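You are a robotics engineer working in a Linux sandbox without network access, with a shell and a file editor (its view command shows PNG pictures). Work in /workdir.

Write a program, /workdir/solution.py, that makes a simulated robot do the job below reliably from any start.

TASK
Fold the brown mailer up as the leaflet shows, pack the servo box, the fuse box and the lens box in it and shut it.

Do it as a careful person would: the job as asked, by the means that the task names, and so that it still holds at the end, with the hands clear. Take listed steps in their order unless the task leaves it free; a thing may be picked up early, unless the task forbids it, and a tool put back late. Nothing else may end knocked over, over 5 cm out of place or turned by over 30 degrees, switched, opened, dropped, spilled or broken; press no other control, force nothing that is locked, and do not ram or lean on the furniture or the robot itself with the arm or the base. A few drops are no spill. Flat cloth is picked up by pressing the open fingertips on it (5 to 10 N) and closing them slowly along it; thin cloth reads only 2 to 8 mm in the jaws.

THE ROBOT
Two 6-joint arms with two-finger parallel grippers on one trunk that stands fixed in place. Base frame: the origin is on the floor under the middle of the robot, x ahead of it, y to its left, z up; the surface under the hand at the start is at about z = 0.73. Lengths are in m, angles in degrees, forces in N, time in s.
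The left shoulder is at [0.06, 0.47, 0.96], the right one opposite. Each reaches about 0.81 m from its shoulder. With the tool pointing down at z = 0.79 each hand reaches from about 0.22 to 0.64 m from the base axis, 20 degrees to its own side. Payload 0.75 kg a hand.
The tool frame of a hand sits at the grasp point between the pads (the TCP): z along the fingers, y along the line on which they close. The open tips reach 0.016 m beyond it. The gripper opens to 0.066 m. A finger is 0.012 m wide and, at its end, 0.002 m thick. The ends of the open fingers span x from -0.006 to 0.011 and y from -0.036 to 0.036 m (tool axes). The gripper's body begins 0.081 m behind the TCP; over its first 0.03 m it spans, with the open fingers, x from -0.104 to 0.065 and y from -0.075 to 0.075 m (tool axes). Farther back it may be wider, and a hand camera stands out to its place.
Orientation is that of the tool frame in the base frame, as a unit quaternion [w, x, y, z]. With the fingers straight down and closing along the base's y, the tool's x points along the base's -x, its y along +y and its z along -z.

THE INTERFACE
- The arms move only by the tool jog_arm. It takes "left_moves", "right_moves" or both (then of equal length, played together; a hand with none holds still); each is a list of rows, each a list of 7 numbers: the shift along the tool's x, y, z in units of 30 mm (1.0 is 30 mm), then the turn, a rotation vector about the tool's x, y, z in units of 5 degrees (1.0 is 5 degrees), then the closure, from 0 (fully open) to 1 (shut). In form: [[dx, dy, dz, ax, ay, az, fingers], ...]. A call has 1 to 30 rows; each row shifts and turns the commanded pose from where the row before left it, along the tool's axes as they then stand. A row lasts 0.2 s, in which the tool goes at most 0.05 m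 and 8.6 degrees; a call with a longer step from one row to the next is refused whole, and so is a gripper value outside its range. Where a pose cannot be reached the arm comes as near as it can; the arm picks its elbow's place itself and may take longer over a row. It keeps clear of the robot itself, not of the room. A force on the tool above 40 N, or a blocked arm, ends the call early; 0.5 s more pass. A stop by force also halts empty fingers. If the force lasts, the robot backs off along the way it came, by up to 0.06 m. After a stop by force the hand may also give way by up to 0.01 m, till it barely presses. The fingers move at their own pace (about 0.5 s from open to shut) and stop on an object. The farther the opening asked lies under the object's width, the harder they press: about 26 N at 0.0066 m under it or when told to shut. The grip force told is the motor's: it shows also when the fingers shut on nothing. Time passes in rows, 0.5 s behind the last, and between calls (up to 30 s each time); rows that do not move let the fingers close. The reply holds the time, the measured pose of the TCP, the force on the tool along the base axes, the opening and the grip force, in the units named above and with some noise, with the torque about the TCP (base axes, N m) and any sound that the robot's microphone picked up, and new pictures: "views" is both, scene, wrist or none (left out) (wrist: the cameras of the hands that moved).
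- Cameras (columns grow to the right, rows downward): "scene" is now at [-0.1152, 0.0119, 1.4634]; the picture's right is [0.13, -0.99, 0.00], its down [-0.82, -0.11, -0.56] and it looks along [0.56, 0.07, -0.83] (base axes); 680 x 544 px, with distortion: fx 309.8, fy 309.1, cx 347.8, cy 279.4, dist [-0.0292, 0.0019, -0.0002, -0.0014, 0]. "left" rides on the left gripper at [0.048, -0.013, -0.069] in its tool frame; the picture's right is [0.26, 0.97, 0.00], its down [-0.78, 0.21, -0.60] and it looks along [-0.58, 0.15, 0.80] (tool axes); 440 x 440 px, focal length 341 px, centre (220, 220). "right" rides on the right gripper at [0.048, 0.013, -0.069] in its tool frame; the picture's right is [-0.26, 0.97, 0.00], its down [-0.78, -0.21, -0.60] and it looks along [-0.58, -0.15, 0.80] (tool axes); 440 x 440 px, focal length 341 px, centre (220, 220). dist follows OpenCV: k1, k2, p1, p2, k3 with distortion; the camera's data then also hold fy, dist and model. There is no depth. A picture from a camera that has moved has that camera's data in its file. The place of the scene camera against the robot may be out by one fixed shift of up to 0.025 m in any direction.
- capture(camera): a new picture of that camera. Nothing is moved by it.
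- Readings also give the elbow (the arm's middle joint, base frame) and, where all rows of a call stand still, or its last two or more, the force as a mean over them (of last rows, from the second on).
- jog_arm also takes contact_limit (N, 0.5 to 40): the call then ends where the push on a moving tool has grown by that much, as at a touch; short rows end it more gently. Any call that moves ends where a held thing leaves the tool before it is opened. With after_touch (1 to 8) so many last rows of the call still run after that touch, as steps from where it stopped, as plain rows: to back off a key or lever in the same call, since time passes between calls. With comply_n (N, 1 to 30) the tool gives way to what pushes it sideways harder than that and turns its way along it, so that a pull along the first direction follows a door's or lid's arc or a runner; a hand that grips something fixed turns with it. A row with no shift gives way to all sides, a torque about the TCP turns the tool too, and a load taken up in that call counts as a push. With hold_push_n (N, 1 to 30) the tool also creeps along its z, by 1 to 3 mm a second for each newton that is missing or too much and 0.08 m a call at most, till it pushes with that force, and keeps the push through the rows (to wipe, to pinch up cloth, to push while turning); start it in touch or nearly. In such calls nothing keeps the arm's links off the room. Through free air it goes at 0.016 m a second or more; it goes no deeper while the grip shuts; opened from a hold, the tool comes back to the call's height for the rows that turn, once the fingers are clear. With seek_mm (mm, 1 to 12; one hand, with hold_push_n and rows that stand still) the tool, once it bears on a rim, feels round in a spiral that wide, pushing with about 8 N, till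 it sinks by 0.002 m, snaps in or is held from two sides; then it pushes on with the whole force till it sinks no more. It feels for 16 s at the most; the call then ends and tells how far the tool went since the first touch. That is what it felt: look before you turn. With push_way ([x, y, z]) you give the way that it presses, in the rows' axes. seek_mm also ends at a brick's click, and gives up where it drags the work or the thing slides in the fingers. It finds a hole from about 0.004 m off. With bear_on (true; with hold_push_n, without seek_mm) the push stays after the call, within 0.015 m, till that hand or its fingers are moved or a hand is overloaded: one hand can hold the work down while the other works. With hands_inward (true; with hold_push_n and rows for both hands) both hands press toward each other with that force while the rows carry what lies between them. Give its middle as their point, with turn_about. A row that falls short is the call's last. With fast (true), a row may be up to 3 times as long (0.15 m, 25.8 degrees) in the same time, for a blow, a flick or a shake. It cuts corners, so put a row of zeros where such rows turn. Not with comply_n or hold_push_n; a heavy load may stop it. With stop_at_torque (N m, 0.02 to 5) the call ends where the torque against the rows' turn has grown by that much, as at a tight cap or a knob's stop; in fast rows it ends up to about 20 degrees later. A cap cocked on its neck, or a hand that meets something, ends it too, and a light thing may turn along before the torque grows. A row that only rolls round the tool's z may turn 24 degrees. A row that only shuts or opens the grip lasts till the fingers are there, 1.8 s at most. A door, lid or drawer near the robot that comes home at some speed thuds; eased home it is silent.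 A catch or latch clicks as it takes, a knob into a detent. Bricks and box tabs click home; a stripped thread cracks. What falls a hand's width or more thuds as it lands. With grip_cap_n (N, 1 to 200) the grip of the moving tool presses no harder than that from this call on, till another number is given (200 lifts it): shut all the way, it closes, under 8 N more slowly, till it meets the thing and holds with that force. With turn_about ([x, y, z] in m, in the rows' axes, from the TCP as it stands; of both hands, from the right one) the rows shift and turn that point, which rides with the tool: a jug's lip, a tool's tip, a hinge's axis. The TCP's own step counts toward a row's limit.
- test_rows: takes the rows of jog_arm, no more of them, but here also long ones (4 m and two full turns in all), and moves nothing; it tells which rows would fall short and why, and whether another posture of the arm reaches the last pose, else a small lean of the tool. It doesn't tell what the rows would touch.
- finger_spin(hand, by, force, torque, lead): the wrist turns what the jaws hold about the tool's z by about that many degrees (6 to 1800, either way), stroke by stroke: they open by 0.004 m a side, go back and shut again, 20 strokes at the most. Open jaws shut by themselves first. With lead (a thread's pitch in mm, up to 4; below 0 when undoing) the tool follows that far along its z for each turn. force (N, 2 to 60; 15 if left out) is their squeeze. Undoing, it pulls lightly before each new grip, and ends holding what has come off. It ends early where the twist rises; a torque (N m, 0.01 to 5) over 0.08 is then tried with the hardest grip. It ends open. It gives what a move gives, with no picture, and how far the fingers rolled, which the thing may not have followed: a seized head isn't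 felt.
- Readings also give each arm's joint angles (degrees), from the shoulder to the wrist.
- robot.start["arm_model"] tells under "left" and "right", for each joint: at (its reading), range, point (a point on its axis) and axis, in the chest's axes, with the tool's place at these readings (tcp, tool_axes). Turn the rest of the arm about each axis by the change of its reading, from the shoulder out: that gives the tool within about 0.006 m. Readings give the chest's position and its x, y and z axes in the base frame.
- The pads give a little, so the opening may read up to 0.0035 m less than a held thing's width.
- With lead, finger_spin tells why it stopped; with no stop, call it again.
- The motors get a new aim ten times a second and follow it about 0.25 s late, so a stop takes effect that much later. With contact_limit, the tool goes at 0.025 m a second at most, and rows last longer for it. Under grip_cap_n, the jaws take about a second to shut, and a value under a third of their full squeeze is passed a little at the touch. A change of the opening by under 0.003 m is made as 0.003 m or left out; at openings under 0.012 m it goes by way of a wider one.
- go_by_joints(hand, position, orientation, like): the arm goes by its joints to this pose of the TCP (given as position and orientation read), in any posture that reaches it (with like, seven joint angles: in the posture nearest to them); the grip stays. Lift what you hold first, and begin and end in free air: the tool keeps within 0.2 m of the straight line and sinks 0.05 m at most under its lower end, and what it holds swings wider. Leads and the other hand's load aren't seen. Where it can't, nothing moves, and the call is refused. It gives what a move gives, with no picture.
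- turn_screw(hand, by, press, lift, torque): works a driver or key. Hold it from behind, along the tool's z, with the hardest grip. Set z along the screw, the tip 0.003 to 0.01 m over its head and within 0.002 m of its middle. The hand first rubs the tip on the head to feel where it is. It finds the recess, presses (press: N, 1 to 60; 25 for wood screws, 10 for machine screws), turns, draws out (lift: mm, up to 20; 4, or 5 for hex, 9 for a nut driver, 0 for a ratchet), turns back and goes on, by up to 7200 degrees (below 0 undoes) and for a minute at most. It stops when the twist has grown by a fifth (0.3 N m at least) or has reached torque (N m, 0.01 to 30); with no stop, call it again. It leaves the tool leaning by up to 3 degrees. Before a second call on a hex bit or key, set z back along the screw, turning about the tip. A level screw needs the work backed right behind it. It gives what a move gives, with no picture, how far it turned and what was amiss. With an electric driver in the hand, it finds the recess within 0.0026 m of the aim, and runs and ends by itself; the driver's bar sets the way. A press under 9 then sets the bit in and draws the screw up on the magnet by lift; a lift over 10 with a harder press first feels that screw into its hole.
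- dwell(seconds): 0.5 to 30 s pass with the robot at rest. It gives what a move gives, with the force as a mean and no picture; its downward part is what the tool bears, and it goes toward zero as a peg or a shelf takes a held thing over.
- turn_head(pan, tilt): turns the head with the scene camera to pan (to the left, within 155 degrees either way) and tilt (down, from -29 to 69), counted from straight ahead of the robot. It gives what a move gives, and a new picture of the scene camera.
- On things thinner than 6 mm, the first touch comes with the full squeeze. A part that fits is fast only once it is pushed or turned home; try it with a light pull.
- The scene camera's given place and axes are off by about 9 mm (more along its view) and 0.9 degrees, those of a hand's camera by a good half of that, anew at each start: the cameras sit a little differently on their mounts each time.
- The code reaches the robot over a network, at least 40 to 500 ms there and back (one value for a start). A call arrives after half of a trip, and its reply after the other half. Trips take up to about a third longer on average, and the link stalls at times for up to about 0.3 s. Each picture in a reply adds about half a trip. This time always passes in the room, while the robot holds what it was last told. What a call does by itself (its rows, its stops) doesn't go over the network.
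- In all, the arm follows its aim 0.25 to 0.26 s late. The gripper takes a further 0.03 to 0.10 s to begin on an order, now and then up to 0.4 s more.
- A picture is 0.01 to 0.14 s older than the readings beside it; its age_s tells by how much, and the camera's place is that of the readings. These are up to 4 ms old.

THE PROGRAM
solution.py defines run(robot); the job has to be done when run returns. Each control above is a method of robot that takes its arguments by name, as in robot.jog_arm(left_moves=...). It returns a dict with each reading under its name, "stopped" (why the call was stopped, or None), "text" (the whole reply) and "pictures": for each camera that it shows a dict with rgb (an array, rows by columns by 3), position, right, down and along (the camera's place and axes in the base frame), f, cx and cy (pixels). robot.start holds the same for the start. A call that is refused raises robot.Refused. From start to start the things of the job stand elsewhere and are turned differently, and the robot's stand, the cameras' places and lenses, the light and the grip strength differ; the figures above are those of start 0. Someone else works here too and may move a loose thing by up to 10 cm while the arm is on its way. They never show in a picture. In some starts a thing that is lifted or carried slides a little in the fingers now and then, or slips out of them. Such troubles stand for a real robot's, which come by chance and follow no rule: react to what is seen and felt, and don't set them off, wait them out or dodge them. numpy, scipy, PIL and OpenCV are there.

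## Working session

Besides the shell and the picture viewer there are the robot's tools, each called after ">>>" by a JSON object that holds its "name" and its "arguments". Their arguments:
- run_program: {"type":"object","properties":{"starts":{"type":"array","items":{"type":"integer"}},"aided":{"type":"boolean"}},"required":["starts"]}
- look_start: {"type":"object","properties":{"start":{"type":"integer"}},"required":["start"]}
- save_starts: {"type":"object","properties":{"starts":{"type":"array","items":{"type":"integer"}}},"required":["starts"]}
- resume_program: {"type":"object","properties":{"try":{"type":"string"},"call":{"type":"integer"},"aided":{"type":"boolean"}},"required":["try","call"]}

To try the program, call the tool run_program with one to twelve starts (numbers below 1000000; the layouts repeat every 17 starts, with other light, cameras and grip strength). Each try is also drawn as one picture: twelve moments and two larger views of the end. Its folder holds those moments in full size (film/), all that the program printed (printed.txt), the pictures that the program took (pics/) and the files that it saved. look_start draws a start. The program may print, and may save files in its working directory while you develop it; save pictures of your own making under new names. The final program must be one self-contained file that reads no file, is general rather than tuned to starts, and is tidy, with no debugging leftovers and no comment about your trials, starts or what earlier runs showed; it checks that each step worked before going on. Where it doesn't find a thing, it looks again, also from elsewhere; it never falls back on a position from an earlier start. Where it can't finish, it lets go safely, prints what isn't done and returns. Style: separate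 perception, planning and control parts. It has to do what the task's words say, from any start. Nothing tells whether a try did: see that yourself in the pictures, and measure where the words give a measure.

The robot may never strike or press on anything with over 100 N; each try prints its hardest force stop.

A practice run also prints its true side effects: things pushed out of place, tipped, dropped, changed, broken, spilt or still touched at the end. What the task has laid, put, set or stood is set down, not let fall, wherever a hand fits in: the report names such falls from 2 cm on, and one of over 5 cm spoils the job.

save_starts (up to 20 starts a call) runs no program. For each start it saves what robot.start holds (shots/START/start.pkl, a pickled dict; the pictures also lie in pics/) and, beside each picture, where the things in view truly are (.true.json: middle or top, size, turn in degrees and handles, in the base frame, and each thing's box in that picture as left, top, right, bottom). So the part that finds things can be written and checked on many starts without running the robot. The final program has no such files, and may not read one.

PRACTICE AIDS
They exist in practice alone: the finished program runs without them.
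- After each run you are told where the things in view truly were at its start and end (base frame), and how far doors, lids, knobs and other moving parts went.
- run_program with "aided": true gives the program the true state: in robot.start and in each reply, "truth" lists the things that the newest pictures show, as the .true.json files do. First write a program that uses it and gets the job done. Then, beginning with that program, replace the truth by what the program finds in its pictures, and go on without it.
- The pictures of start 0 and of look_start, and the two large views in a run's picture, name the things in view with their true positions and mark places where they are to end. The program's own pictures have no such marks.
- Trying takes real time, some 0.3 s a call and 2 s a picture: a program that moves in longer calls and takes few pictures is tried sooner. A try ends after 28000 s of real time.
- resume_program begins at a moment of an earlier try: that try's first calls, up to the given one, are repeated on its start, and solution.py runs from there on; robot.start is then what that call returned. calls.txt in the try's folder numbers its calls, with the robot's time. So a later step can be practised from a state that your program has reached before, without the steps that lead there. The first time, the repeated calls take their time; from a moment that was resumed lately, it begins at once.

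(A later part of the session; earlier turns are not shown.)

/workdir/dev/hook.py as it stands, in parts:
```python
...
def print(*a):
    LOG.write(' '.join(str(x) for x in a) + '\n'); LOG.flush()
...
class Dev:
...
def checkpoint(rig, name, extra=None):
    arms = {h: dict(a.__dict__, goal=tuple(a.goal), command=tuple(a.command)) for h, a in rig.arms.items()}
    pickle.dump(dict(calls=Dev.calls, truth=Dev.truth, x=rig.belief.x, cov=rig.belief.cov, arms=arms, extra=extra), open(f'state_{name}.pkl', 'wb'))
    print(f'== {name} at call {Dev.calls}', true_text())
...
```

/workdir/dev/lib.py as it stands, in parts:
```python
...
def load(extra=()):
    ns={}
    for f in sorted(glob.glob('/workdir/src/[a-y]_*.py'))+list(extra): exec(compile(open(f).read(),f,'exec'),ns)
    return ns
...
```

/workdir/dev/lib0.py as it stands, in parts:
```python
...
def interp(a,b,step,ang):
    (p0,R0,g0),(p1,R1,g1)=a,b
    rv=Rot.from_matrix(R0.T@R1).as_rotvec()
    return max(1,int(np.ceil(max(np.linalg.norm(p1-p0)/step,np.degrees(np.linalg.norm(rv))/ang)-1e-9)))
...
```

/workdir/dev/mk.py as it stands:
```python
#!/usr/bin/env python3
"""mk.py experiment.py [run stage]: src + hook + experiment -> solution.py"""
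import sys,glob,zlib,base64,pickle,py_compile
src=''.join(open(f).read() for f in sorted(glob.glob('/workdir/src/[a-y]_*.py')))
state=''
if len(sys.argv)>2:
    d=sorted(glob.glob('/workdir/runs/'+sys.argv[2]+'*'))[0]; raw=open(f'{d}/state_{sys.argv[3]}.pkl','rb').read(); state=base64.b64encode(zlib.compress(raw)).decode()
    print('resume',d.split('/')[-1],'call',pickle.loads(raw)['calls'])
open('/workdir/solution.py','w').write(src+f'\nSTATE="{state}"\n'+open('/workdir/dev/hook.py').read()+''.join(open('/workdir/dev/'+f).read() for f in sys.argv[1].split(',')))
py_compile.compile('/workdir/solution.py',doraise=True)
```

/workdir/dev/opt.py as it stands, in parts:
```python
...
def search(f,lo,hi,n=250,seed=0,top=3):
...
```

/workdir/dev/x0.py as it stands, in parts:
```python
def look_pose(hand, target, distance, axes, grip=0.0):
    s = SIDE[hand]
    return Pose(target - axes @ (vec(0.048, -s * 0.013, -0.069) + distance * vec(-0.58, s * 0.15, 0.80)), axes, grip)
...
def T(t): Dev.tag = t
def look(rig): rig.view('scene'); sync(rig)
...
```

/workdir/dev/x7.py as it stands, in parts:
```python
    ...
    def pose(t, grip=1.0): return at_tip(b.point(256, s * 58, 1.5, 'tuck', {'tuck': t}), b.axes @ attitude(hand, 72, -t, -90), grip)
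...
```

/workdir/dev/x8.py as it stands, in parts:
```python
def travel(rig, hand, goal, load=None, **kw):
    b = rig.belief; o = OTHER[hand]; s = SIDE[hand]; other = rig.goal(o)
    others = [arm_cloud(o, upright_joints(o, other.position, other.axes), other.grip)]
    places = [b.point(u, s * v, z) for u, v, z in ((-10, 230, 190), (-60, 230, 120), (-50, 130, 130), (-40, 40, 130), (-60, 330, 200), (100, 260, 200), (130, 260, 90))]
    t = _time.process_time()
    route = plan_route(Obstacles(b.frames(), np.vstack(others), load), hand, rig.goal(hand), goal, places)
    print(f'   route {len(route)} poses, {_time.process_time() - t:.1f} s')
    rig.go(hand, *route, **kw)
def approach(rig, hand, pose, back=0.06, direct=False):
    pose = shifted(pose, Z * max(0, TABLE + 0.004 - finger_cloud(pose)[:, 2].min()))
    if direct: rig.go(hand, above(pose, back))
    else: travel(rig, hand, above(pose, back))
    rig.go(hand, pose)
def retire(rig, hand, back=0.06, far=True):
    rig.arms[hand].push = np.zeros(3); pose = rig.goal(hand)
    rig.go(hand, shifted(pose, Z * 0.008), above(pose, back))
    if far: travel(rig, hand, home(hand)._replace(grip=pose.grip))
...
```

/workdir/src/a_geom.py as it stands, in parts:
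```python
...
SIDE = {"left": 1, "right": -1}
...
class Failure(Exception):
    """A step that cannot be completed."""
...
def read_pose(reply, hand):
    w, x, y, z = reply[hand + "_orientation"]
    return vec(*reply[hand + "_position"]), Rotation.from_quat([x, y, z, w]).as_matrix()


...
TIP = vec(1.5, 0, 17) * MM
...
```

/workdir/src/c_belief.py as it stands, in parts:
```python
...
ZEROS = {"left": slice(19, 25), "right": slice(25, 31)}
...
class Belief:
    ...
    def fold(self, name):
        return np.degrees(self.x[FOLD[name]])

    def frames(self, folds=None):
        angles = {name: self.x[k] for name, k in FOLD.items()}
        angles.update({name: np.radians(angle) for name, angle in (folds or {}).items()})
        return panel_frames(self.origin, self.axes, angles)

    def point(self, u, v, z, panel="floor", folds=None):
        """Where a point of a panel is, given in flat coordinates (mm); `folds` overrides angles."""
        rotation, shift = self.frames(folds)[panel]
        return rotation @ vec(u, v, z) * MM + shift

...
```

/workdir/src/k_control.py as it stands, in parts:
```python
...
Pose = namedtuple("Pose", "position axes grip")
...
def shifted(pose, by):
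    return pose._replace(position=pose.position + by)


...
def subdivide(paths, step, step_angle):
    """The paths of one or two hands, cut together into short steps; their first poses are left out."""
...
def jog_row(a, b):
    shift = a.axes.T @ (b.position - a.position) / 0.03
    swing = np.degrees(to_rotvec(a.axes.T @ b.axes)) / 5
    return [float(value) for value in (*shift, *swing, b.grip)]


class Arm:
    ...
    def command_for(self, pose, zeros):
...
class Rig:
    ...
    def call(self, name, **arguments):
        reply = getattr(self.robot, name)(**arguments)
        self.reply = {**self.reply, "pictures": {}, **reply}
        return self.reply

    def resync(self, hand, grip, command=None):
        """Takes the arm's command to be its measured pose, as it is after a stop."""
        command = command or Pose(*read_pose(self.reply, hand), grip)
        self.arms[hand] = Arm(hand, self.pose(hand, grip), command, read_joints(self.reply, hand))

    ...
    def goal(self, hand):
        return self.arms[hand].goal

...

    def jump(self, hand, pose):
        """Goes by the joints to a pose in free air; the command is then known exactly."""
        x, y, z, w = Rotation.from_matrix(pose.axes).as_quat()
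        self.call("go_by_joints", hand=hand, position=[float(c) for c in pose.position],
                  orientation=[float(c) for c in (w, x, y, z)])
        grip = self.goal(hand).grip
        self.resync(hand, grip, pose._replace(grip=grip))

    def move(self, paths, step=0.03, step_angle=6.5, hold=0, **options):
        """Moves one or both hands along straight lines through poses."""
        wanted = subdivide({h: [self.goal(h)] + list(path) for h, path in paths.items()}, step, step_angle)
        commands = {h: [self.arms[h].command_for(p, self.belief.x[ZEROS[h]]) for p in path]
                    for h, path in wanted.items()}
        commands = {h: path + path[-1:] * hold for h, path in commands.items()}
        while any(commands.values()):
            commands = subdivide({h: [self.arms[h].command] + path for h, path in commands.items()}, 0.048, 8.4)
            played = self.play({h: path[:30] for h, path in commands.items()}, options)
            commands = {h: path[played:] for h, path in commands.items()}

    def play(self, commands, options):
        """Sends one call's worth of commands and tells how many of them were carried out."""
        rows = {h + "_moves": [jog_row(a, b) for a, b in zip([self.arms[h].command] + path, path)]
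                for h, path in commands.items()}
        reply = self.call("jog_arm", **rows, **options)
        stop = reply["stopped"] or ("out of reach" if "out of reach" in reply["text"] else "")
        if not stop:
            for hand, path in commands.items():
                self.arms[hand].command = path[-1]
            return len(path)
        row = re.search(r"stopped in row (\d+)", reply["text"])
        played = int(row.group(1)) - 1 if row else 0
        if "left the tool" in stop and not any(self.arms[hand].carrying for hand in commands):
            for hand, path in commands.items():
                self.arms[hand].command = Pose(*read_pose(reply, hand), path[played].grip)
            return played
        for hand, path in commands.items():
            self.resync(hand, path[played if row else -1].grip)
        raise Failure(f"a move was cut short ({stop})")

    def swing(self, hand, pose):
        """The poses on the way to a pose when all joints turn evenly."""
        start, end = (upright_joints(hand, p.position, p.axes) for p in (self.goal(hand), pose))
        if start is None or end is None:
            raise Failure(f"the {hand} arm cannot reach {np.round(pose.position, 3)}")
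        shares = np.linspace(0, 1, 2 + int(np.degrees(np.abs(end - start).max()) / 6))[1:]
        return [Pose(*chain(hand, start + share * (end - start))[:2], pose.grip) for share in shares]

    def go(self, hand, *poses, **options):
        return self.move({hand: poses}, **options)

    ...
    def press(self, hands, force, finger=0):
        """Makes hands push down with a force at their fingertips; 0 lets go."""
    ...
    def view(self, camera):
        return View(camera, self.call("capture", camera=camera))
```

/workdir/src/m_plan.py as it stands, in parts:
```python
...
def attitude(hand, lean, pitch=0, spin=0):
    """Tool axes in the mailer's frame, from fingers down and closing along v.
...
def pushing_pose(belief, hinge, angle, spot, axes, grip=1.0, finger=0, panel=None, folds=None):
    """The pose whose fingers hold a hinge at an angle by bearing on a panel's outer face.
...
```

>>> {"name": "resume_program", "arguments": {"try": "071_start4", "call": 395, "aided": true}}

```text
start 4: the program ran to its end; ended at 976 s after 47 calls; force stops 0; side effects: none; picture: runs/074_start4/film.png
truly, at the start (base frame, m): brown mailer middle [0.306, 0.06, 0.731], turned -89.0 degrees; servo box middle [0.438, -0.231, 0.739], turned -18.0 degrees; brown mailer inside top [0.31, 0.06, 0.733], turned -89.0 degrees; fuse box middle [0.296, 0.344, 0.739], turned -11.0 degrees; lens box middle [0.403, 0.298, 0.739], turned 87.0 degrees; brown mailer right outer wall middle [0.307, -0.063, 0.731], turned to -0.0 degrees (shut 90.0, open 0.0); brown mailer right wall top middle [0.307, -0.096, 0.731], turned to 0.0 degrees (shut 90.0, open 0.0); brown mailer right back ear middle [0.392, -0.054, 0.731], turned to 0.0 degrees (shut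 90.0, open 0.0); brown mailer right inner wall middle [0.308, -0.129, 0.731], turned to 0.0 degrees (shut 90.0, open 0.0); brown mailer left back ear middle [0.39, 0.175, 0.731], turned to 0.0 degrees (shut 90.0, open 0.0); brown mailer right front ear middle [0.222, -0.056, 0.731], turned to -0.0 degrees (shut 90.0, open 0.0); brown mailer left inner wall middle [0.304, 0.248, 0.731], turned to 0.0 degrees (shut 90.0, open 0.0); brown mailer left wall top middle [0.305, 0.215, 0.731], turned to 0.0 degrees (shut 90.0, open 0.0); brown mailer right lid wing middle [0.478, -0.043, 0.731], turned to 0.0 degrees (shut 90.0, open 0.0); brown mailer back wall middle [0.392, 0.06, 0.731], turned to -0.0 degrees (shut 90.0, open 0.0); brown mailer left outer wall middle [0.305, 0.183, 0.731], turned to -0.0 degrees (shut 90.0, open 0.0)
truly, at the end (base frame, m): brown mailer middle [0.393, 0.024, 0.732], turned -79.0 degrees; measuring glass middle [0.405, 0.43, 0.763], turned -70.0 degrees; brown mailer left wall top middle [0.376, 0.112, 0.79], turned to 92.8 degrees (shut 90.0, open 0.0); brown mailer left outer wall middle [0.375, 0.115, 0.761], turned to 89.5 degrees (shut 90.0, open 0.0); brown mailer left inner wall middle [0.376, 0.108, 0.761], turned to 86.5 degrees (shut 90.0, open 0.0); hopper cover middle [0.3, 0.495, 0.742], turned -90.0 degrees; brown mailer right wall top middle [0.41, -0.065, 0.79], turned to 94.9 degrees (shut 90.0, open 0.0); brown mailer tuck flap middle [0.335, 0.012, 0.847], turned to 51.7 degrees (shut 90.0, open 0.0); brown mailer right outer wall middle [0.411, -0.068, 0.761], turned to 89.6 degrees (shut 90.0, open 0.0); brown mailer lid middle [0.404, 0.026, 0.822], turned to 53.6 degrees (shut 90.0, open 0.0); glass cradle middle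 [0.51, 0.435, 0.742], turned -90.0 degrees; brown mailer front wall middle [0.338, 0.013, 0.761], turned to 90.6 degrees (shut 90.0, open 0.0); clamp knob middle [0.28, 0.615, 0.741], turned -90.0 degrees; swing arm middle [0.359, 0.612, 0.741], turned -96.0 degrees; stand base middle [0.49, 0.605, 0.741], turned -90.0 degrees; chalk box middle [0.67, -0.232, 0.742], turned -86.0 degrees
truly, parts that move: brown mailer right outer wall turns from 90 (shut) to 0 (open) degrees: -0 at the start, -0 to 89.9 on the way, 89.6 at the end; brown mailer right wall top turns from 90 (shut) to 0 (open) degrees: 0 at the start, 0 to 95 on the way, 94.9 at the end; brown mailer right back ear turns from 90 (shut) to 0 (open) degrees: 0 at the start, 0 to 0 on the way, 0 at the end; brown mailer right inner wall turns from 90 (shut) to 0 (open) degrees: 0 at the start, 0 to 87.9 on the way, 85.3 at the end; brown mailer left back ear turns from 90 (shut) to 0 (open) degrees: 0 at the start, 0 to 0 on the way, 0 at the end; brown mailer right front ear turns from 90 (shut) to 0 (open) degrees: -0 at the start, -0 to -0 on the way, -0 at the end; brown mailer left inner wall turns from 90 (shut) to 0 (open) degrees: 0 at the start, 0 to 86.5 on the way, 86.5 at the end; brown mailer left wall top turns from 90 (shut) to 0 (open) degrees: 0 at the start, 0 to 93.5 on the way, 92.8 at the end
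```

```bash
cd /workdir; bash dev/L 0 9999 170 | sed -E 's/ (lo|lt|li|ro|rt|ri|lfe|rfe|f|b)=[89][0-9]//g; s/ lw=103 rw=100//' | grep -v route
```

```text
/workdir/runs/074_start4
#396 hold r:-2,-139,125 e-2,-1,-1 F-5,-3,2 w30.0/0 M391,26,12 t=60
#397 hold r:-2,-89,71 e-2,-0,-2 F-5,-4,3 w30.0/0 M391,26,12 t=60
#398 hold r:0,-88,62 e-2,1,-1 F-5,-3,4 w30.0/0 M391,26,12 t=60
#399 hold r:1,-88,61 e-2,0,-2 F-0,1,12 w31.6/6 M391,26,12 t=60
#400 hold r:1,-88,61 e-1,0,-2 F-2,1,26 w32.6/11 M391,26,12 t=60
#401 crease l:53,-19,229 e-2,-1,3 F-6,7,-1 w4.8/0 M391,26,12 t=60
#402 crease l:56,-30,193 e-1,-0,3 F2,-0,3 w4.8/0 M391,26,12 t=60
#403 crease l:53,-31,185 e-0,-1,2 F2,-2,3 w4.8/0 M391,26,12 t=60
#404 crease12 l:15,-29,172 e-8,-1,-3 F7,-8,0 w4.8/0 M391,26,12 l=16 t=68
#405 crease25 l:-5,-29,163 e-3,1,-1 F5,-6,1 w4.8/0 M391,26,12 l=26 t=68
#406 crease40 l:-28,-28,141 e-2,2,-3 F1,-1,5 w4.4/0 M391,26,12 l=41 t=73
#407 crease55 l:-46,-27,116 e-2,2,-3 F-3,5,3 w4.2/0 M391,26,12 l=56 t=71
#408 crease68 l:-54,-28,95 e1,3,-1 F-4,6,5 w4.6/0 M391,26,12 l=69 t=71
#409 crease78 l:-57,-28,75 e2,3,-1 F-6,5,4 w4.4/0 M391,26,12 l=80 t=71
#410 crease78 M392,26,11 l=80 t=71
#411 crease78 l:-25,-30,151 e0,-0,2 F-1,-1,-5 w4.8/0 M392,26,11 l=49 t=60
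#412 crease78 M392,26,11 l=49 t=60 scene
== C1 at call 412 M392,26,11 l=49 t=60
#413 crease78 l:-63,-30,136 e-2,0,1 F-0,1,2 w4.8/0 M392,26,11 l=49 t=60
#414 close0.5 l:-56,-28,118 e-0,2,-1 F-4,7,2 w4.8/0 M392,26,11 l=51 t=68
#415 close1.0 l:-54,-28,113 e0,2,0 F-4,7,2 w4.8/0 M392,26,11 l=52 t=75
#416 close1.5 l:-50,-28,110 e1,2,1 F-4,7,3 w4.8/0 M392,26,11 l=52 t=84
#417 close2.0 l:-45,-29,108 e3,2,2 F-4,6,4 w4.4/0 M392,26,11 l=52 t=94
#418 close2.5 l:-42,-29,104 e4,2,4 F-6,6,4 w4.4/0 M393,26,11 l=53 t=101
#419 close3.0 l:-35,-25,98 e9,7,2 F-5,8,3 w4.8/0 M393,26,11 l=46 t=115
#420 close3.5 l:-37,-26,92 e10,6,3 F-5,6,4 w4.8/0 M393,26,11 l=45 t=116
#421 close4.0 l:-35,-24,84 e13,8,3 F-3,8,4 w4.8/0 M393,26,11 l=45 t=112
#422 close4.5 l:-37,-24,77 e13,8,2 F-3,8,3 w4.8/0 M393,26,11 l=48 t=113
#423 close5.0 l:-39,-24,72 e13,8,1 F-4,8,4 w4.8/0 M393,26,11 l=52 t=112
#424 close5.5 l:-40,-26,68 e13,7,2 F-3,2,5 w4.8/0 M393,26,11 l=54 t=112
#425 close6.0 l:-40,-26,65 e15,7,3 F-3,3,3 w4.8/1 M393,26,11 l=56 t=112
#426 close6.0 l:-70,-30,71 e-2,-0,1 F3,-9,-6 w4.8/0 M393,26,11 l=49 t=65
#427 close6.0 l:-69,-30,132 e-1,-0,3 F-0,1,-3 w4.8/0 M393,26,11 l=44 t=63
#428 close6.0 M393,26,11 l=44 t=63 scene
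== C2 at call 428 M393,26,11 l=44 t=63
#429 shut l:1,2,131 e1,3,2 F1,-1,3 w4.8/0 M393,26,11 l=46 t=63
#430 shut l:-28,3,80 e2,4,0 F3,-1,3 w4.8/0 M393,26,11 l=79 t=63
#431 shut l:-29,3,71 e3,4,1 F3,0,6 w4.8/0 M393,26,11 l=85 t=58
   near l:l=3 l:t=3
#432 shut l:-29,3,68 e3,3,6 F0,2,12 w5.4/2 M393,26,11 l=86 t=49
   near l:l=3 l:t=3
#433 shut l:-29,3,68 e3,4,6 F2,0,16 w5.2/1 M393,26,11 l=87 t=44
   near l:l=3 l:t=3
#434 shut l:-29,3,68 e3,4,6 F-2,6,16 w4.8/0 M393,26,11 l=87 t=42
#435 shut M393,25,11 l=87 t=37
#436 shut l:-45,9,143 e-1,-2,3 F1,-3,-4 w4.8/0 M393,25,11 l=54 t=52
#437 shut l:-12,281,215 e-1,-0,2 F6,-3,-1 w4.8/0 M393,25,11 l=54 t=52
#438 shut M393,25,11 l=54 t=52 scene
#439 shut r:1,-139,115 e-1,-1,-2 F6,3,-5 w29.6/0 M393,24,11 l=54 t=52
#440 shut r:-124,-293,212 e-1,-1,-1 F6,3,0 w29.6/0 M393,24,11 l=54 t=52
#441 shut M393,24,11 l=54 t=52
#442 shut M393,24,11 l=54 t=52 scene
== Z at call 442 M393,24,11 l=54 t=52
```

```bash
cd /workdir; python3 - <<'EOF'
s=open('src/k_control.py').read()
a=s.index("    def jump(self"); b=s.index("    def swing(self")
s=s[:a]+'''    def jump(self, hand, pose):
        """Goes by the joints to a pose in free air; the command is then known exactly."""
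        self.command_by_joints(hand, pose)
        self.resync(hand, self.goal(hand).grip, self.arms[hand].command)

    def command_by_joints(self, hand, pose):
        x, y, z, w = Rotation.from_matrix(pose.axes).as_quat()
        self.call("go_by_joints", hand=hand, position=[float(c) for c in pose.position],
                  orientation=[float(c) for c in (w, x, y, z)])
        self.arms[hand].command = pose._replace(grip=self.arms[hand].command.grip)

    def move(self, paths, step=0.03, step_angle=6.5, hold=0, **options):
        """Moves one or both hands along straight lines through poses."""
        wanted = subdivide({h: [self.goal(h)] + list(path) for h, path in paths.items()}, step, step_angle)
        commands = {h: [self.arms[h].command_for(p, self.belief.x[ZEROS[h]]) for p in path]
                    for h, path in wanted.items()}
        self.follow({h: path + path[-1:] * hold for h, path in commands.items()}, options)

    def follow(self, commands, options):
        while any(commands.values()):
            commands = subdivide({h: [self.arms[h].command] + path for h, path in commands.items()}, 0.048, 8.4)
            played = self.play({h: path[:30] for h, path in commands.items()}, options)
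            commands = {h: path[played:] for h, path in commands.items()}

    def play(self, commands, options):
        """Sends one call's worth of commands and tells how many of them were carried out."""
        rows = {h + "_moves": [jog_row(a, b) for a, b in zip([self.arms[h].command] + path, path)]
                for h, path in commands.items()}
        reply = self.call("jog_arm", **rows, **options)
        stop = reply["stopped"] or ("out of reach" if "out of reach" in reply["text"] else "")
        row = re.search(r"stopped in row (\\d+)", reply["text"])
        played = int(row.group(1)) if row else max(len(path) for path in commands.values())
        for hand, path in commands.items():
            self.arms[hand].command = path[played - 1]
        if "left the tool" in stop and not any(self.arms[hand].carrying for hand in commands):
            self.take_up_again(commands)
        elif stop:
            for hand in SIDE:
                self.resync(hand, self.arms[hand].command.grip)
            raise Failure(f"a move was cut short ({stop})")
        return played

    def take_up_again(self, moving):
        """Restores the commands that a harmless stop has reset to where the hands then were."""
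        wanted = {hand: arm.command for hand, arm in self.arms.items()}
        for hand, arm in self.arms.items():
            arm.command = Pose(*read_pose(self.reply, hand), wanted[hand].grip)
            if hand not in moving:
                self.follow({hand: [wanted[hand]]}, {})
        for hand in moving:
            self.command_by_joints(hand, wanted[hand])

'''+s[b:]
open('src/k_control.py','w').write(s)
EOF
cat > dev/xc.py <<'EOF'
def straddle(b, hand, l, t, r=31):
    s = SIDE[hand]; lean = 12; w = 2 * r * np.cos(np.radians(t / 2)) + 3.3
    return pushing_pose(b, 'tuck', t, (225.5 + r, -s * 30), b.axes @ attitude(hand, lean, 90 - l - t / 2, 90), 1 - w / 66, -s, folds={'lid': l})
def tuck_in(rig, hand):
    b = rig.belief; s = SIDE[hand]; arm = rig.arms[hand]; Dev.finger[hand] = -s; arm.pusher = TIP
    keys = np.array([(b.fold('lid'), b.fold('tuck')), (53, 78), (54, 96), (55, 111), (62, 112), (70, 107)], float)
    key = lambda x: [np.interp(x, range(len(keys)), c) for c in keys.T]
    def normals(l, t): fr = b.frames({'lid': l, 'tuck': t}); return fr['tuck'][0][:, 2], fr['lid'][0][:, 2]
    T('straddle'); approach(rig, hand, shifted(straddle(b, hand, *key(0)), Z * 0.008), back=0.02)
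    for x in np.arange(0.5, len(keys) - 0.99, 0.5):
        T(f'close{x}'); n, ln = normals(*key(x)); arm.push = n * min(3, 1 + x) + ln * np.interp(x, (0, 3, 5), (0, 1, 2.5)); rig.go(hand, straddle(b, hand, *key(x - 0.25)), straddle(b, hand, *key(x)), step=0.005, step_angle=3)
    checkpoint(rig, 'C2')
    def down(l, w=52, pitch=-12): return pushing_pose(b, 'lid', l, (194.5, -s * 30), b.axes @ attitude(hand, 12, pitch, 90), 1 - w / 66, s)
    T('shut'); Dev.finger[hand] = s; arm.pusher = TIP + Y * s * 0.025; arm.push = -Z * 3; rig.go(hand, down(71, 46, -24), down(72), step_angle=3)
    for l in (78, 84, 91): rig.go(hand, down(l), step=0.005)
    rig.press([hand], 6, s); rig.call('dwell', seconds=10); retire(rig, hand); look(rig)
def main(rig, extra):
    tuck_in(rig, 'left'); retire(rig, 'right'); rig.call('dwell', seconds=30); look(rig); checkpoint(rig, 'Z')
EOF
python3 dev/mk.py x0.py,x7.py,x8.py,xa.py,xb.py,xc.py 074 C1
```

```text
resume 074_start4 call 412
```

>>> {"name": "resume_program", "arguments": {"try": "074_start4", "call": 412, "aided": true}}

```text
start 4: the program ran to its end; ended at 975 s after 26 calls; force stops 0; side effects: none; picture: runs/075_start4/film.png
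truly, at the start (base frame, m): brown mailer middle [0.306, 0.06, 0.731], turned -89.0 degrees; servo box middle [0.438, -0.231, 0.739], turned -18.0 degrees; brown mailer inside top [0.31, 0.06, 0.733], turned -89.0 degrees; fuse box middle [0.296, 0.344, 0.739], turned -11.0 degrees; lens box middle [0.403, 0.298, 0.739], turned 87.0 degrees; brown mailer right outer wall middle [0.307, -0.063, 0.731], turned to -0.0 degrees (shut 90.0, open 0.0); brown mailer right wall top middle [0.307, -0.096, 0.731], turned to 0.0 degrees (shut 90.0, open 0.0); brown mailer right back ear middle [0.392, -0.054, 0.731], turned to 0.0 degrees (shut 90.0, open 0.0); brown mailer right inner wall middle [0.308, -0.129, 0.731], turned to 0.0 degrees (shut 90.0, open 0.0); brown mailer left back ear middle [0.39, 0.175, 0.731], turned to 0.0 degrees (shut 90.0, open 0.0); brown mailer right front ear middle [0.222, -0.056, 0.731], turned to -0.0 degrees (shut 90.0, open 0.0); brown mailer left inner wall middle [0.304, 0.248, 0.731], turned to 0.0 degrees (shut 90.0, open 0.0); brown mailer left wall top middle [0.305, 0.215, 0.731], turned to 0.0 degrees (shut 90.0, open 0.0); brown mailer right lid wing middle [0.478, -0.043, 0.731], turned to 0.0 degrees (shut 90.0, open 0.0); brown mailer back wall middle [0.392, 0.06, 0.731], turned to -0.0 degrees (shut 90.0, open 0.0); brown mailer left outer wall middle [0.305, 0.183, 0.731], turned to -0.0 degrees (shut 90.0, open 0.0)
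truly, at the end (base frame, m): measuring glass middle [0.405, 0.43, 0.763], turned -70.0 degrees; brown mailer left wall top middle [0.376, 0.112, 0.79], turned to 93.1 degrees (shut 90.0, open 0.0); brown mailer left outer wall middle [0.375, 0.115, 0.761], turned to 89.5 degrees (shut 90.0, open 0.0); brown mailer left inner wall middle [0.377, 0.108, 0.761], turned to 86.2 degrees (shut 90.0, open 0.0); hopper cover middle [0.3, 0.495, 0.742], turned -90.0 degrees; brown mailer right wall top middle [0.41, -0.065, 0.79], turned to 95.0 degrees (shut 90.0, open 0.0); brown mailer right outer wall middle [0.411, -0.068, 0.761], turned to 89.6 degrees (shut 90.0, open 0.0); glass cradle middle [0.51, 0.435, 0.742], turned -90.0 degrees; brown mailer right inner wall middle [0.409, -0.062, 0.761], turned to 85.2 degrees (shut 90.0, open 0.0); brown mailer lid middle [0.393, 0.023, 0.788], turned to 91.4 degrees (shut 90.0, open 0.0); brown mailer front wall middle [0.337, 0.013, 0.761], turned to 89.3 degrees (shut 90.0, open 0.0); brown mailer back wall middle [0.448, 0.034, 0.761], turned to 91.0 degrees (shut 90.0, open 0.0); clamp knob middle [0.28, 0.615, 0.741], turned -90.0 degrees; swing arm middle [0.359, 0.612, 0.741], turned -96.0 degrees; stand base middle [0.49, 0.605, 0.741], turned -90.0 degrees; chalk box middle [0.67, -0.232, 0.742], turned -86.0 degrees
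truly, parts that move: brown mailer right outer wall turns from 90 (shut) to 0 (open) degrees: -0 at the start, -0 to 89.9 on the way, 89.6 at the end; brown mailer right wall top turns from 90 (shut) to 0 (open) degrees: 0 at the start, 0 to 95 on the way, 95 at the end; brown mailer right back ear turns from 90 (shut) to 0 (open) degrees: 0 at the start, 0 to 0 on the way, 0 at the end; brown mailer right inner wall turns from 90 (shut) to 0 (open) degrees: 0 at the start, 0 to 87.9 on the way, 85.2 at the end; brown mailer left back ear turns from 90 (shut) to 0 (open) degrees: 0 at the start, 0 to 0 on the way, 0 at the end; brown mailer right front ear turns from 90 (shut) to 0 (open) degrees: -0 at the start, -0 to -0 on the way, -0 at the end; brown mailer left inner wall turns from 90 (shut) to 0 (open) degrees: 0 at the start, 0 to 86.2 on the way, 86.2 at the end; brown mailer left wall top turns from 90 (shut) to 0 (open) degrees: 0 at the start, 0 to 93.5 on the way, 93.1 at the end
```

```bash
cd /workdir; bash dev/L 0 9999 170 | sed -E 's/ (lo|lt|li|ro|rt|ri|lfe|rfe|f|b)=[89][0-9]//g; s/ lw=103 rw=100//' | grep -v route
```

```text
/workdir/runs/075_start4
#413 straddle l:-54,-26,174 e-1,-0,1 F-8,10,-1 w57.2/0 M392,26,11 l=49 t=60
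#414 straddle l:-58,-31,135 e-1,-1,2 F1,-0,2 w57.2/0 M392,26,11 l=49 t=60
#415 close0.5 l:-57,-29,117 e0,1,1 F7,-10,-1 w54.2/0 M392,26,11 l=53 t=63
#416 close1.0 l:-56,-30,109 e-0,0,1 F6,-9,-1 w51.6/1 M392,26,11 l=56 t=70
#417 close1.5 l:-54,-30,105 e-0,1,1 F4,-10,0 w48.8/2 M392,26,11 l=56 t=79
#418 close2.0 l:-50,-30,100 e0,1,1 F2,-8,0 w46.2/1 M392,26,11 l=57 t=88
#419 close2.5 l:-47,-30,98 e-0,1,2 F2,-10,0 w42.6/2 M393,26,11 l=58 t=95
#420 close3.0 l:-44,-30,97 e0,0,4 F1,-10,0 w40.0/1 M393,26,11 l=58 t=101
#421 close3.5 l:-45,-30,91 e0,1,4 F-3,-2,4 w39.8/1 M393,26,11 l=61 t=102
#422 close4.0 l:-47,-30,82 e-1,0,1 F-1,-2,4 w37.4/1 M393,26,11 l=66 t=103
#423 close4.5 l:-49,-30,75 e-1,0,0 F-2,-1,4 w37.6/3 M393,26,11 l=70 t=102
#424 close5.0 l:-50,-29,67 e1,1,-0 F-1,-2,4 w40.8/1 M393,26,11 l=74 t=100
== C2 at call 424 M393,26,11 l=74 t=100
#425 shut l:-15,-27,87 e2,4,-0 F-4,9,4 w52.2/1 M393,26,11 l=74 t=100
#426 shut l:-18,-27,78 e1,3,-2 F2,-2,5 w52.2/1 M393,26,11 l=80 t=97
#427 shut l:-20,-27,71 e2,3,-1 F3,-1,4 w52.2/1 M393,26,11 l=85 t=94
   near l:t=-0
#428 shut l:-21,-27,61 e1,3,-1 F1,0,5 w52.2/1 M393,26,11 l=92 t=88
   near l:t=-0
#429 shut l:-21,-27,61 e1,3,-1 F1,2,5 w52.4/1 M393,26,11 l=92 t=88
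   near l:t=-0
#430 shut l:-21,-27,61 e1,3,-1 F3,-2,9 w52.8/2 M393,26,11 l=92 t=88
#431 shut M393,26,11 l=91 t=88
#432 shut l:-36,-17,141 e-2,-0,1 F3,-8,-2 w52.0/0 M393,26,11 l=91 t=88
#433 shut l:-6,307,214 e-1,0,1 F5,-4,-0 w52.0/0 M393,26,11 l=91 t=88
#434 shut M393,26,11 l=91 scene
#435 shut r:-1,-148,101 e-3,-2,-3 F4,2,-5 w29.8/0 M393,26,11 l=91
#436 shut r:-127,-308,212 e-1,-1,-1 F5,2,0 w29.8/0 M393,26,11 l=91
#437 shut M393,26,11 l=91
#438 shut M393,26,11 l=91 scene
== Z at call 438 M393,26,11 l=91
```

View /workdir/runs/075_start4/film.png

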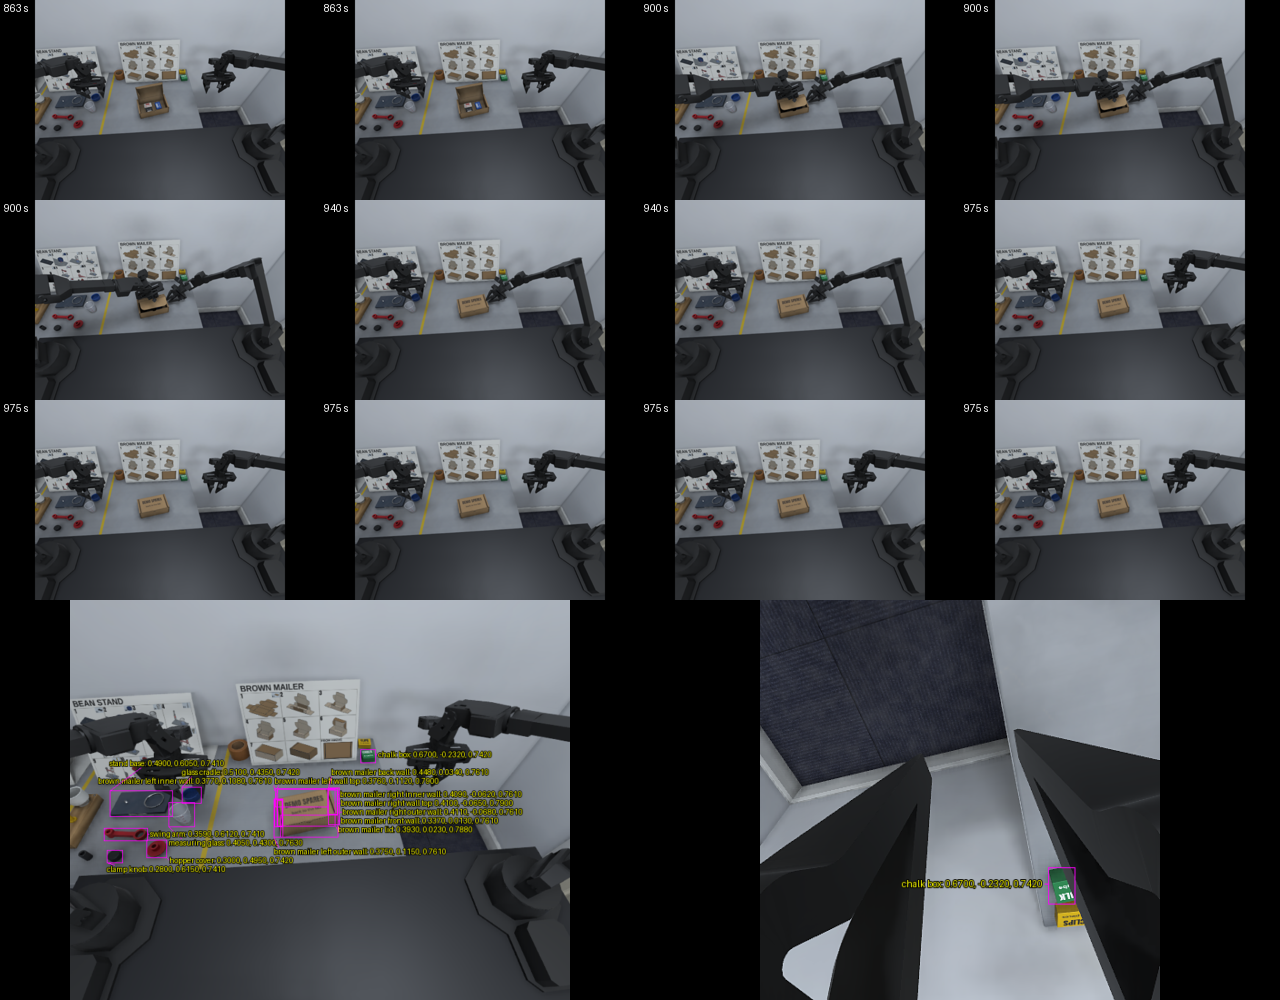

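```bash
cd /workdir; cat > /tmp/t.py <<'EOF'
import sys; sys.path.insert(0,'/workdir/dev')
from lib import *
ims=[]
for run,idx in (('037',-1),('041',-1),('043',-1),('068',-1),('071',-1),('074',0)):
    L=pickle.load(open(glob.glob(f'/workdir/runs/{run}*')[0]+'/log.pkl','rb'))
    E=[e for e in L if e['name']=='capture' and 'scene' in e['reply']['pictures']]
    im=E[idx]['reply']['pictures']['scene']['rgb'][150:310,200:400]
    ims.append(cv2.resize(im,None,fx=2.5,fy=2.5,interpolation=cv2.INTER_CUBIC))
cv2.imwrite('/tmp/a.png',np.vstack([np.hstack(ims[:3]),np.hstack(ims[3:])])[...,::-1])
EOF
python3 /tmp/t.py; du -sh runs; df -h /workdir | tail -1
```

```text
630M	runs
/dev/vda        252G  2.2G   80G   3% /
```

View /tmp/a.png

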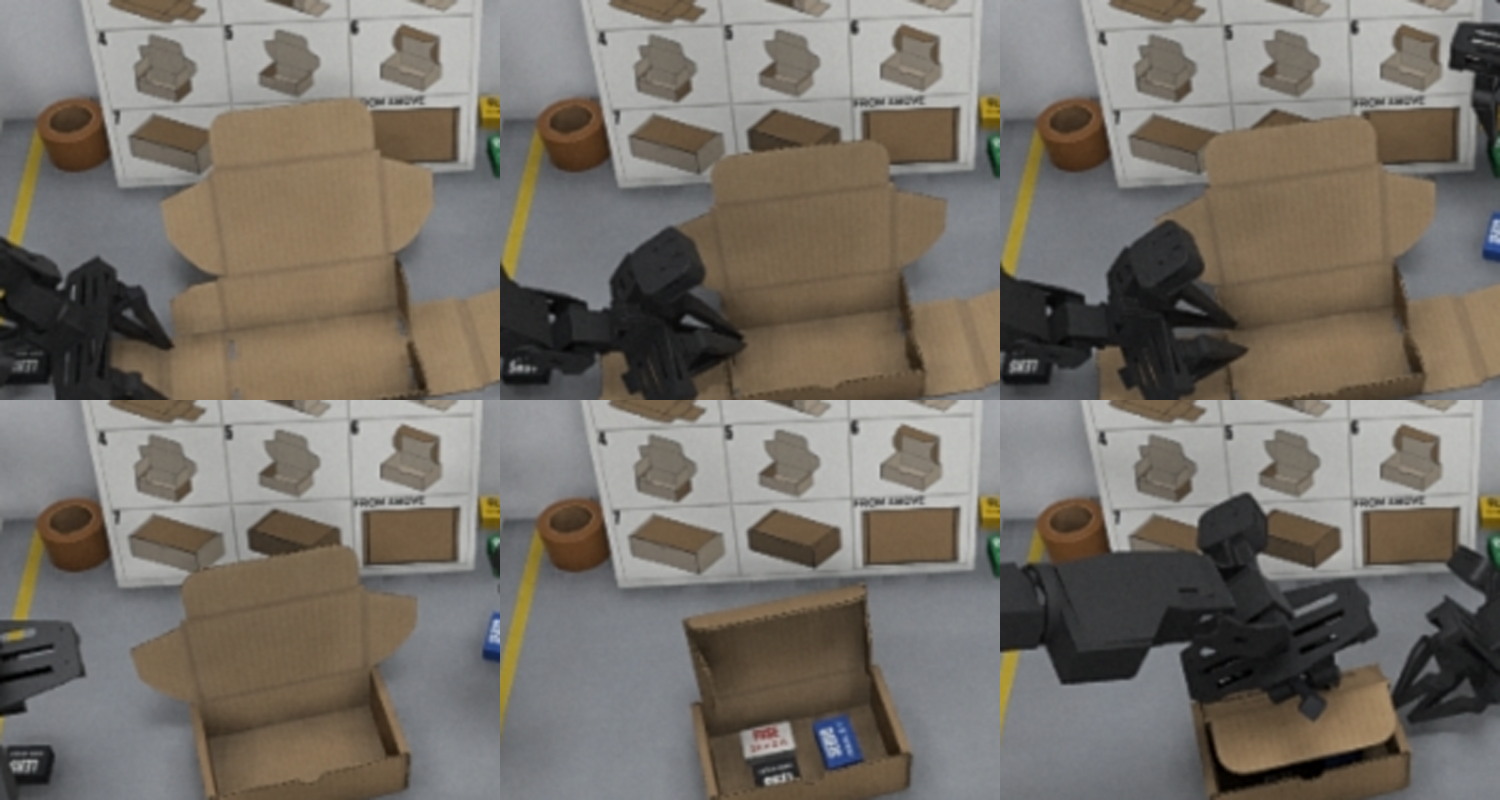

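```bash
cd /workdir; cat dev/maps.py; ls shots; cat > /tmp/t.py <<'EOF'
import json,glob
for s in range(17):
    T={}
    for f in glob.glob(f'/workdir/shots/{s}/pics/*.true.json'):
        d=json.load(open(f)); d=d if isinstance(d,list) else d.get('things',d)
        for t in d: T[t['name']]=t
    g=lambda n: (f"{T[n]['centre'][0]:.2f},{T[n]['centre'][1]:.2f},{T[n]['yaw']+(90 if n=='brown mailer' else 0):.0f}" if n in T else '-')
    print(s,'M',g('brown mailer'),'| S',g('servo box'),'| F',g('fuse box'),'| L',g('lens box'),'|',*[f"{n[:5]} {t['centre'][0]:.2f},{t['centre'][1]:.2f}" for n,t in T.items() if 'centre' in t and not n.startswith(('brown','servo','fuse','lens')) and t['centre'][1]<0.45])
EOF
python3 /tmp/t.py
```

```text
import pickle,numpy as np,cv2
def top(p,res=0.003,z=0.733):
    xs=np.arange(0.75,0.1,-res); ys=np.arange(0.6,-0.42,-res); X,Y=np.meshgrid(xs,ys,indexing='ij')
    R=np.array([p['right'],p['down'],p['along']]); P=np.stack([X,Y,0*X+z],-1).reshape(-1,3)
    x,_=cv2.projectPoints((P-p['position'])@R.T,np.zeros(3),np.zeros(3),np.array([[p['f'],0,p['cx']],[0,p['fy'],p['cy']],[0,0,1]]),np.array(p['dist'],float))
    return cv2.remap(p['rgb'],x.reshape(X.shape+(2,)).astype('f4'),None,cv2.INTER_LINEAR)
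if __name__=='__main__':
  ims=[]
  for s in range(17):
    if s==4: continue
    p=pickle.load(open(f'shots/{s}/start.pkl','rb'))['pictures']['scene']; m=top(p,0.0032).copy()
    px=lambda x,y:(int((0.6-y)/0.0032),int((0.75-x)/0.0032))
    cv2.line(m,px(0.1,0),px(0.75,0),(255,0,0),1)
    for x in(0.3,0.6): cv2.line(m,px(x,0.03),px(x,-0.03),(255,0,0),1)
    cv2.putText(m,str(s),(3,195),0,0.6,(255,255,0),2); ims.append(m)
  cv2.imwrite('/tmp/m.png',np.vstack([np.hstack(ims[i:i+4]) for i in range(0,16,4)])[:,:,::-1])
0
1
10
11
12
13
14
15
16
2
3
4
5
6
7
8
9
0 M 0.34,0.11,-1 | S 0.52,-0.10,-16 | F 0.50,0.28,172 | L 0.45,0.36,-115 |
1 M 0.27,0.01,10 | S 0.43,-0.27,32 | F 0.40,0.26,176 | L 0.24,0.29,130 | measu 0.35,0.38 glass 0.46,0.39
2 M 0.32,-0.03,-24 | S 0.35,-0.28,32 | F 0.41,0.24,119 | L 0.27,0.17,66 |
3 M 0.28,0.04,-16 | S 0.37,-0.20,-158 | F 0.29,0.30,-170 | L 0.48,0.29,120 | measu 0.35,0.43 glass 0.46,0.43
4 M 0.31,0.06,1 | S 0.44,-0.23,-18 | F 0.30,0.34,-11 | L 0.40,0.30,87 |
5 M 0.32,0.06,-21 | S 0.38,-0.20,12 | F 0.53,0.35,27 | L 0.58,0.16,-147 | measu 0.41,0.43 glass 0.51,0.43
6 M 0.34,0.06,-10 | S 0.46,-0.16,73 | F 0.30,0.35,-173 | L 0.42,0.33,26 | measu 0.41,0.43 glass 0.51,0.43
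7 M 0.35,-0.01,37 | S 0.50,-0.25,179 | F 0.31,0.28,149 | L 0.31,0.21,-167 | measu 0.41,0.33
8 M 0.27,0.08,-12 | S 0.35,-0.12,12 | F 0.42,0.32,-114 | L 0.31,0.39,62 |
9 M 0.28,0.08,-31 | S 0.36,-0.20,-162 | F 0.52,0.25,-29 | L 0.26,0.32,-136 | measu 0.35,0.43
10 M 0.32,0.01,-26 | S 0.34,-0.23,113 | F 0.52,0.16,13 | L 0.23,0.29,-89 | measu 0.35,0.38 glass 0.46,0.39
11 M 0.30,0.18,-24 | S 0.33,-0.13,-19 | F 0.28,0.43,-134 | L 0.46,0.41,69 |
12 M 0.29,-0.04,12 | S 0.48,-0.24,81 | F 0.24,0.28,42 | L 0.39,0.17,-156 | measu 0.35,0.38
13 M 0.26,0.06,4 | S 0.30,-0.26,-111 | F 0.25,0.34,63 | L 0.48,0.26,-28 | measu 0.35,0.38
14 M 0.32,0.10,-30 | S 0.30,-0.17,-28 | F 0.29,0.33,176 | L 0.38,0.37,64 |
15 M 0.23,0.19,-17 | S 0.45,-0.07,-84 | F 0.39,0.41,25 | L 0.44,0.32,-70 |
16 M 0.26,0.01,-2 | S 0.43,-0.21,-114 | F 0.34,0.30,-47 | L 0.43,0.23,159 | measu 0.35,0.38 glass 0.46,0.39
```

```bash
cd /workdir; python3 dev/maps.py
```

```text
(no output)
```

View /tmp/m.png

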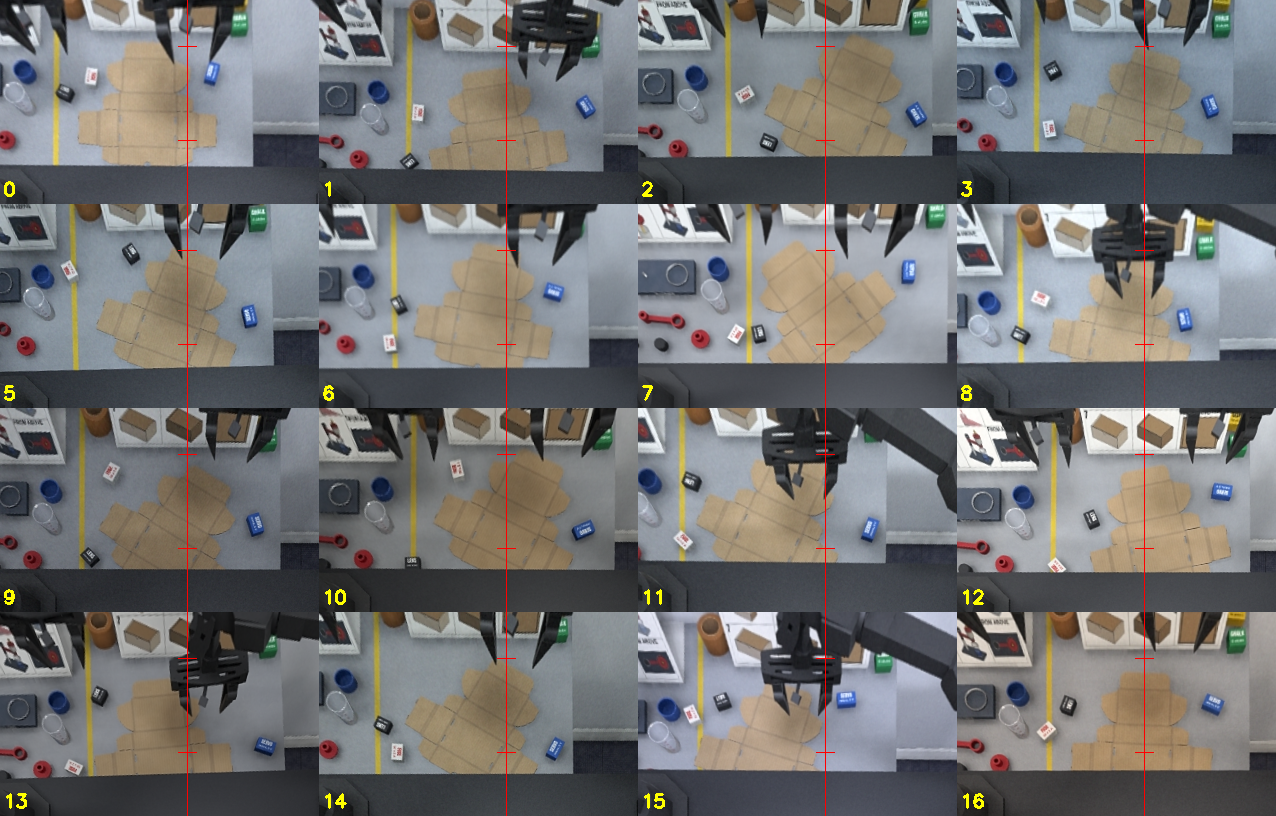

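```bash
cd /workdir; cat > dev/xd.py <<'EOF'
def main(rig, extra):
    b = rig.belief; rig.view('right'); h = 'left'
    for lean, pitch, spin, aim, dist in ((15, 0, 90, (0, 80, 40), 0.2), (5, -10, -90, (0, 80, 40), 0.2), (35, 0, -90, (0, 80, 40), 0.22), (10, -24, 180, (-20, 60, 40), 0.2), (20, -5, 0, (0, 70, 40), 0.2)):
        try: travel(rig, h, look_pose(h, b.point(*aim), dist, b.axes @ attitude(h, lean, pitch, spin)), hold=1); rig.view(h)
        except Failure as e: print(e)
    rig.view('scene')
EOF
python3 dev/mk.py x0.py,x8.py,xd.py 041 E2
```

```text
resume 041_start4 call 184
```

>>> {"name": "resume_program", "arguments": {"try": "041_start4", "call": 184, "aided": true}}

```text
start 4: the program ran to its end; ended at 479 s after 16 calls; force stops 0; side effects: mailer right roll is still touched; picture: runs/076_start4/film.png
truly, at the start (base frame, m): brown mailer middle [0.306, 0.06, 0.731], turned -89.0 degrees; servo box middle [0.438, -0.231, 0.739], turned -18.0 degrees; brown mailer inside top [0.31, 0.06, 0.733], turned -89.0 degrees; fuse box middle [0.296, 0.344, 0.739], turned -11.0 degrees; lens box middle [0.403, 0.298, 0.739], turned 87.0 degrees; brown mailer right outer wall middle [0.307, -0.063, 0.731], turned to -0.0 degrees (shut 90.0, open 0.0); brown mailer right wall top middle [0.307, -0.096, 0.731], turned to 0.0 degrees (shut 90.0, open 0.0); brown mailer right back ear middle [0.392, -0.054, 0.731], turned to 0.0 degrees (shut 90.0, open 0.0); brown mailer right inner wall middle [0.308, -0.129, 0.731], turned to 0.0 degrees (shut 90.0, open 0.0); brown mailer left back ear middle [0.39, 0.175, 0.731], turned to 0.0 degrees (shut 90.0, open 0.0); brown mailer right front ear middle [0.222, -0.056, 0.731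], turned to -0.0 degrees (shut 90.0, open 0.0); brown mailer left inner wall middle [0.304, 0.248, 0.731], turned to 0.0 degrees (shut 90.0, open 0.0); brown mailer left wall top middle [0.305, 0.215, 0.731], turned to 0.0 degrees (shut 90.0, open 0.0); brown mailer right lid wing middle [0.478, -0.043, 0.731], turned to 0.0 degrees (shut 90.0, open 0.0); brown mailer back wall middle [0.392, 0.06, 0.731], turned to -0.0 degrees (shut 90.0, open 0.0); brown mailer left outer wall middle [0.305, 0.183, 0.731], turned to -0.0 degrees (shut 90.0, open 0.0)
truly, at the end (base frame, m): brown mailer middle [0.39, 0.006, 0.732], turned -84.0 degrees; servo box middle [0.443, -0.232, 0.739], turned -22.0 degrees; brown mailer inside top [0.394, 0.006, 0.733], turned -84.0 degrees; fuse box middle [0.296, 0.344, 0.739], turned -11.0 degrees; lens box middle [0.403, 0.298, 0.739], turned 87.0 degrees; brown mailer right wall top middle [0.406, -0.149, 0.731], turned to -0.9 degrees (shut 90.0, open 0.0); brown mailer right inner wall middle [0.409, -0.18, 0.741], turned to 20.3 degrees (shut 90.0, open 0.0); brown mailer right outer wall middle [0.403, -0.117, 0.732], turned to -0.1 degrees (shut 90.0, open 0.0); brown mailer right back ear middle [0.447, -0.08, 0.768], turned to 87.5 degrees (shut 90.0, open 0.0); brown mailer left front ear middle [0.332, 0.088, 0.768], turned to 94.4 degrees (shut 90.0, open 0.0); brown mailer right front ear middle [0.35, -0.086, 0.768], turned to 96.5 degrees (shut 90.0, open 0.0); brown mailer front wall middle [0.319, -0.002, 0.757], turned to 60.0 degrees (shut 90.0, open 0.0); brown mailer left outer wall middle [0.377, 0.128, 0.732], turned to 0.0 degrees (shut 90.0, open 0.0); brown mailer left back ear middle [0.429, 0.1, 0.768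], turned to 89.0 degrees (shut 90.0, open 0.0); brown mailer right lid wing middle [0.511, -0.086, 0.833], turned to 4.9 degrees (shut 90.0, open 0.0); brown mailer left wall top middle [0.374, 0.161, 0.732], turned to -0.2 degrees (shut 90.0, open 0.0)
truly, parts that move: brown mailer right outer wall turns from 90 (shut) to 0 (open) degrees: -0 at the start, -0.4 to 2.8 on the way, -0.1 at the end; brown mailer right wall top turns from 90 (shut) to 0 (open) degrees: 0 at the start, -0.9 to 1 on the way, -0.9 at the end; brown mailer right back ear turns from 90 (shut) to 0 (open) degrees: 0 at the start, 0 to 147.6 on the way, 87.5 at the end; brown mailer right inner wall turns from 90 (shut) to 0 (open) degrees: 0 at the start, 0 to 47.6 on the way, 20.3 at the end; brown mailer left back ear turns from 90 (shut) to 0 (open) degrees: 0 at the start, 0 to 149.8 on the way, 89 at the end; brown mailer right front ear turns from 90 (shut) to 0 (open) degrees: -0 at the start, -0 to 162.7 on the way, 96.5 at the end; brown mailer left inner wall turns from 90 (shut) to 0 (open) degrees: 0 at the start, 0 to 63.6 on the way, 23.2 at the end; brown mailer left wall top turns from 90 (shut) to 0 (open) degrees: 0 at the start, -0.8 to 5.7 on the way, -0.2 at the end
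```

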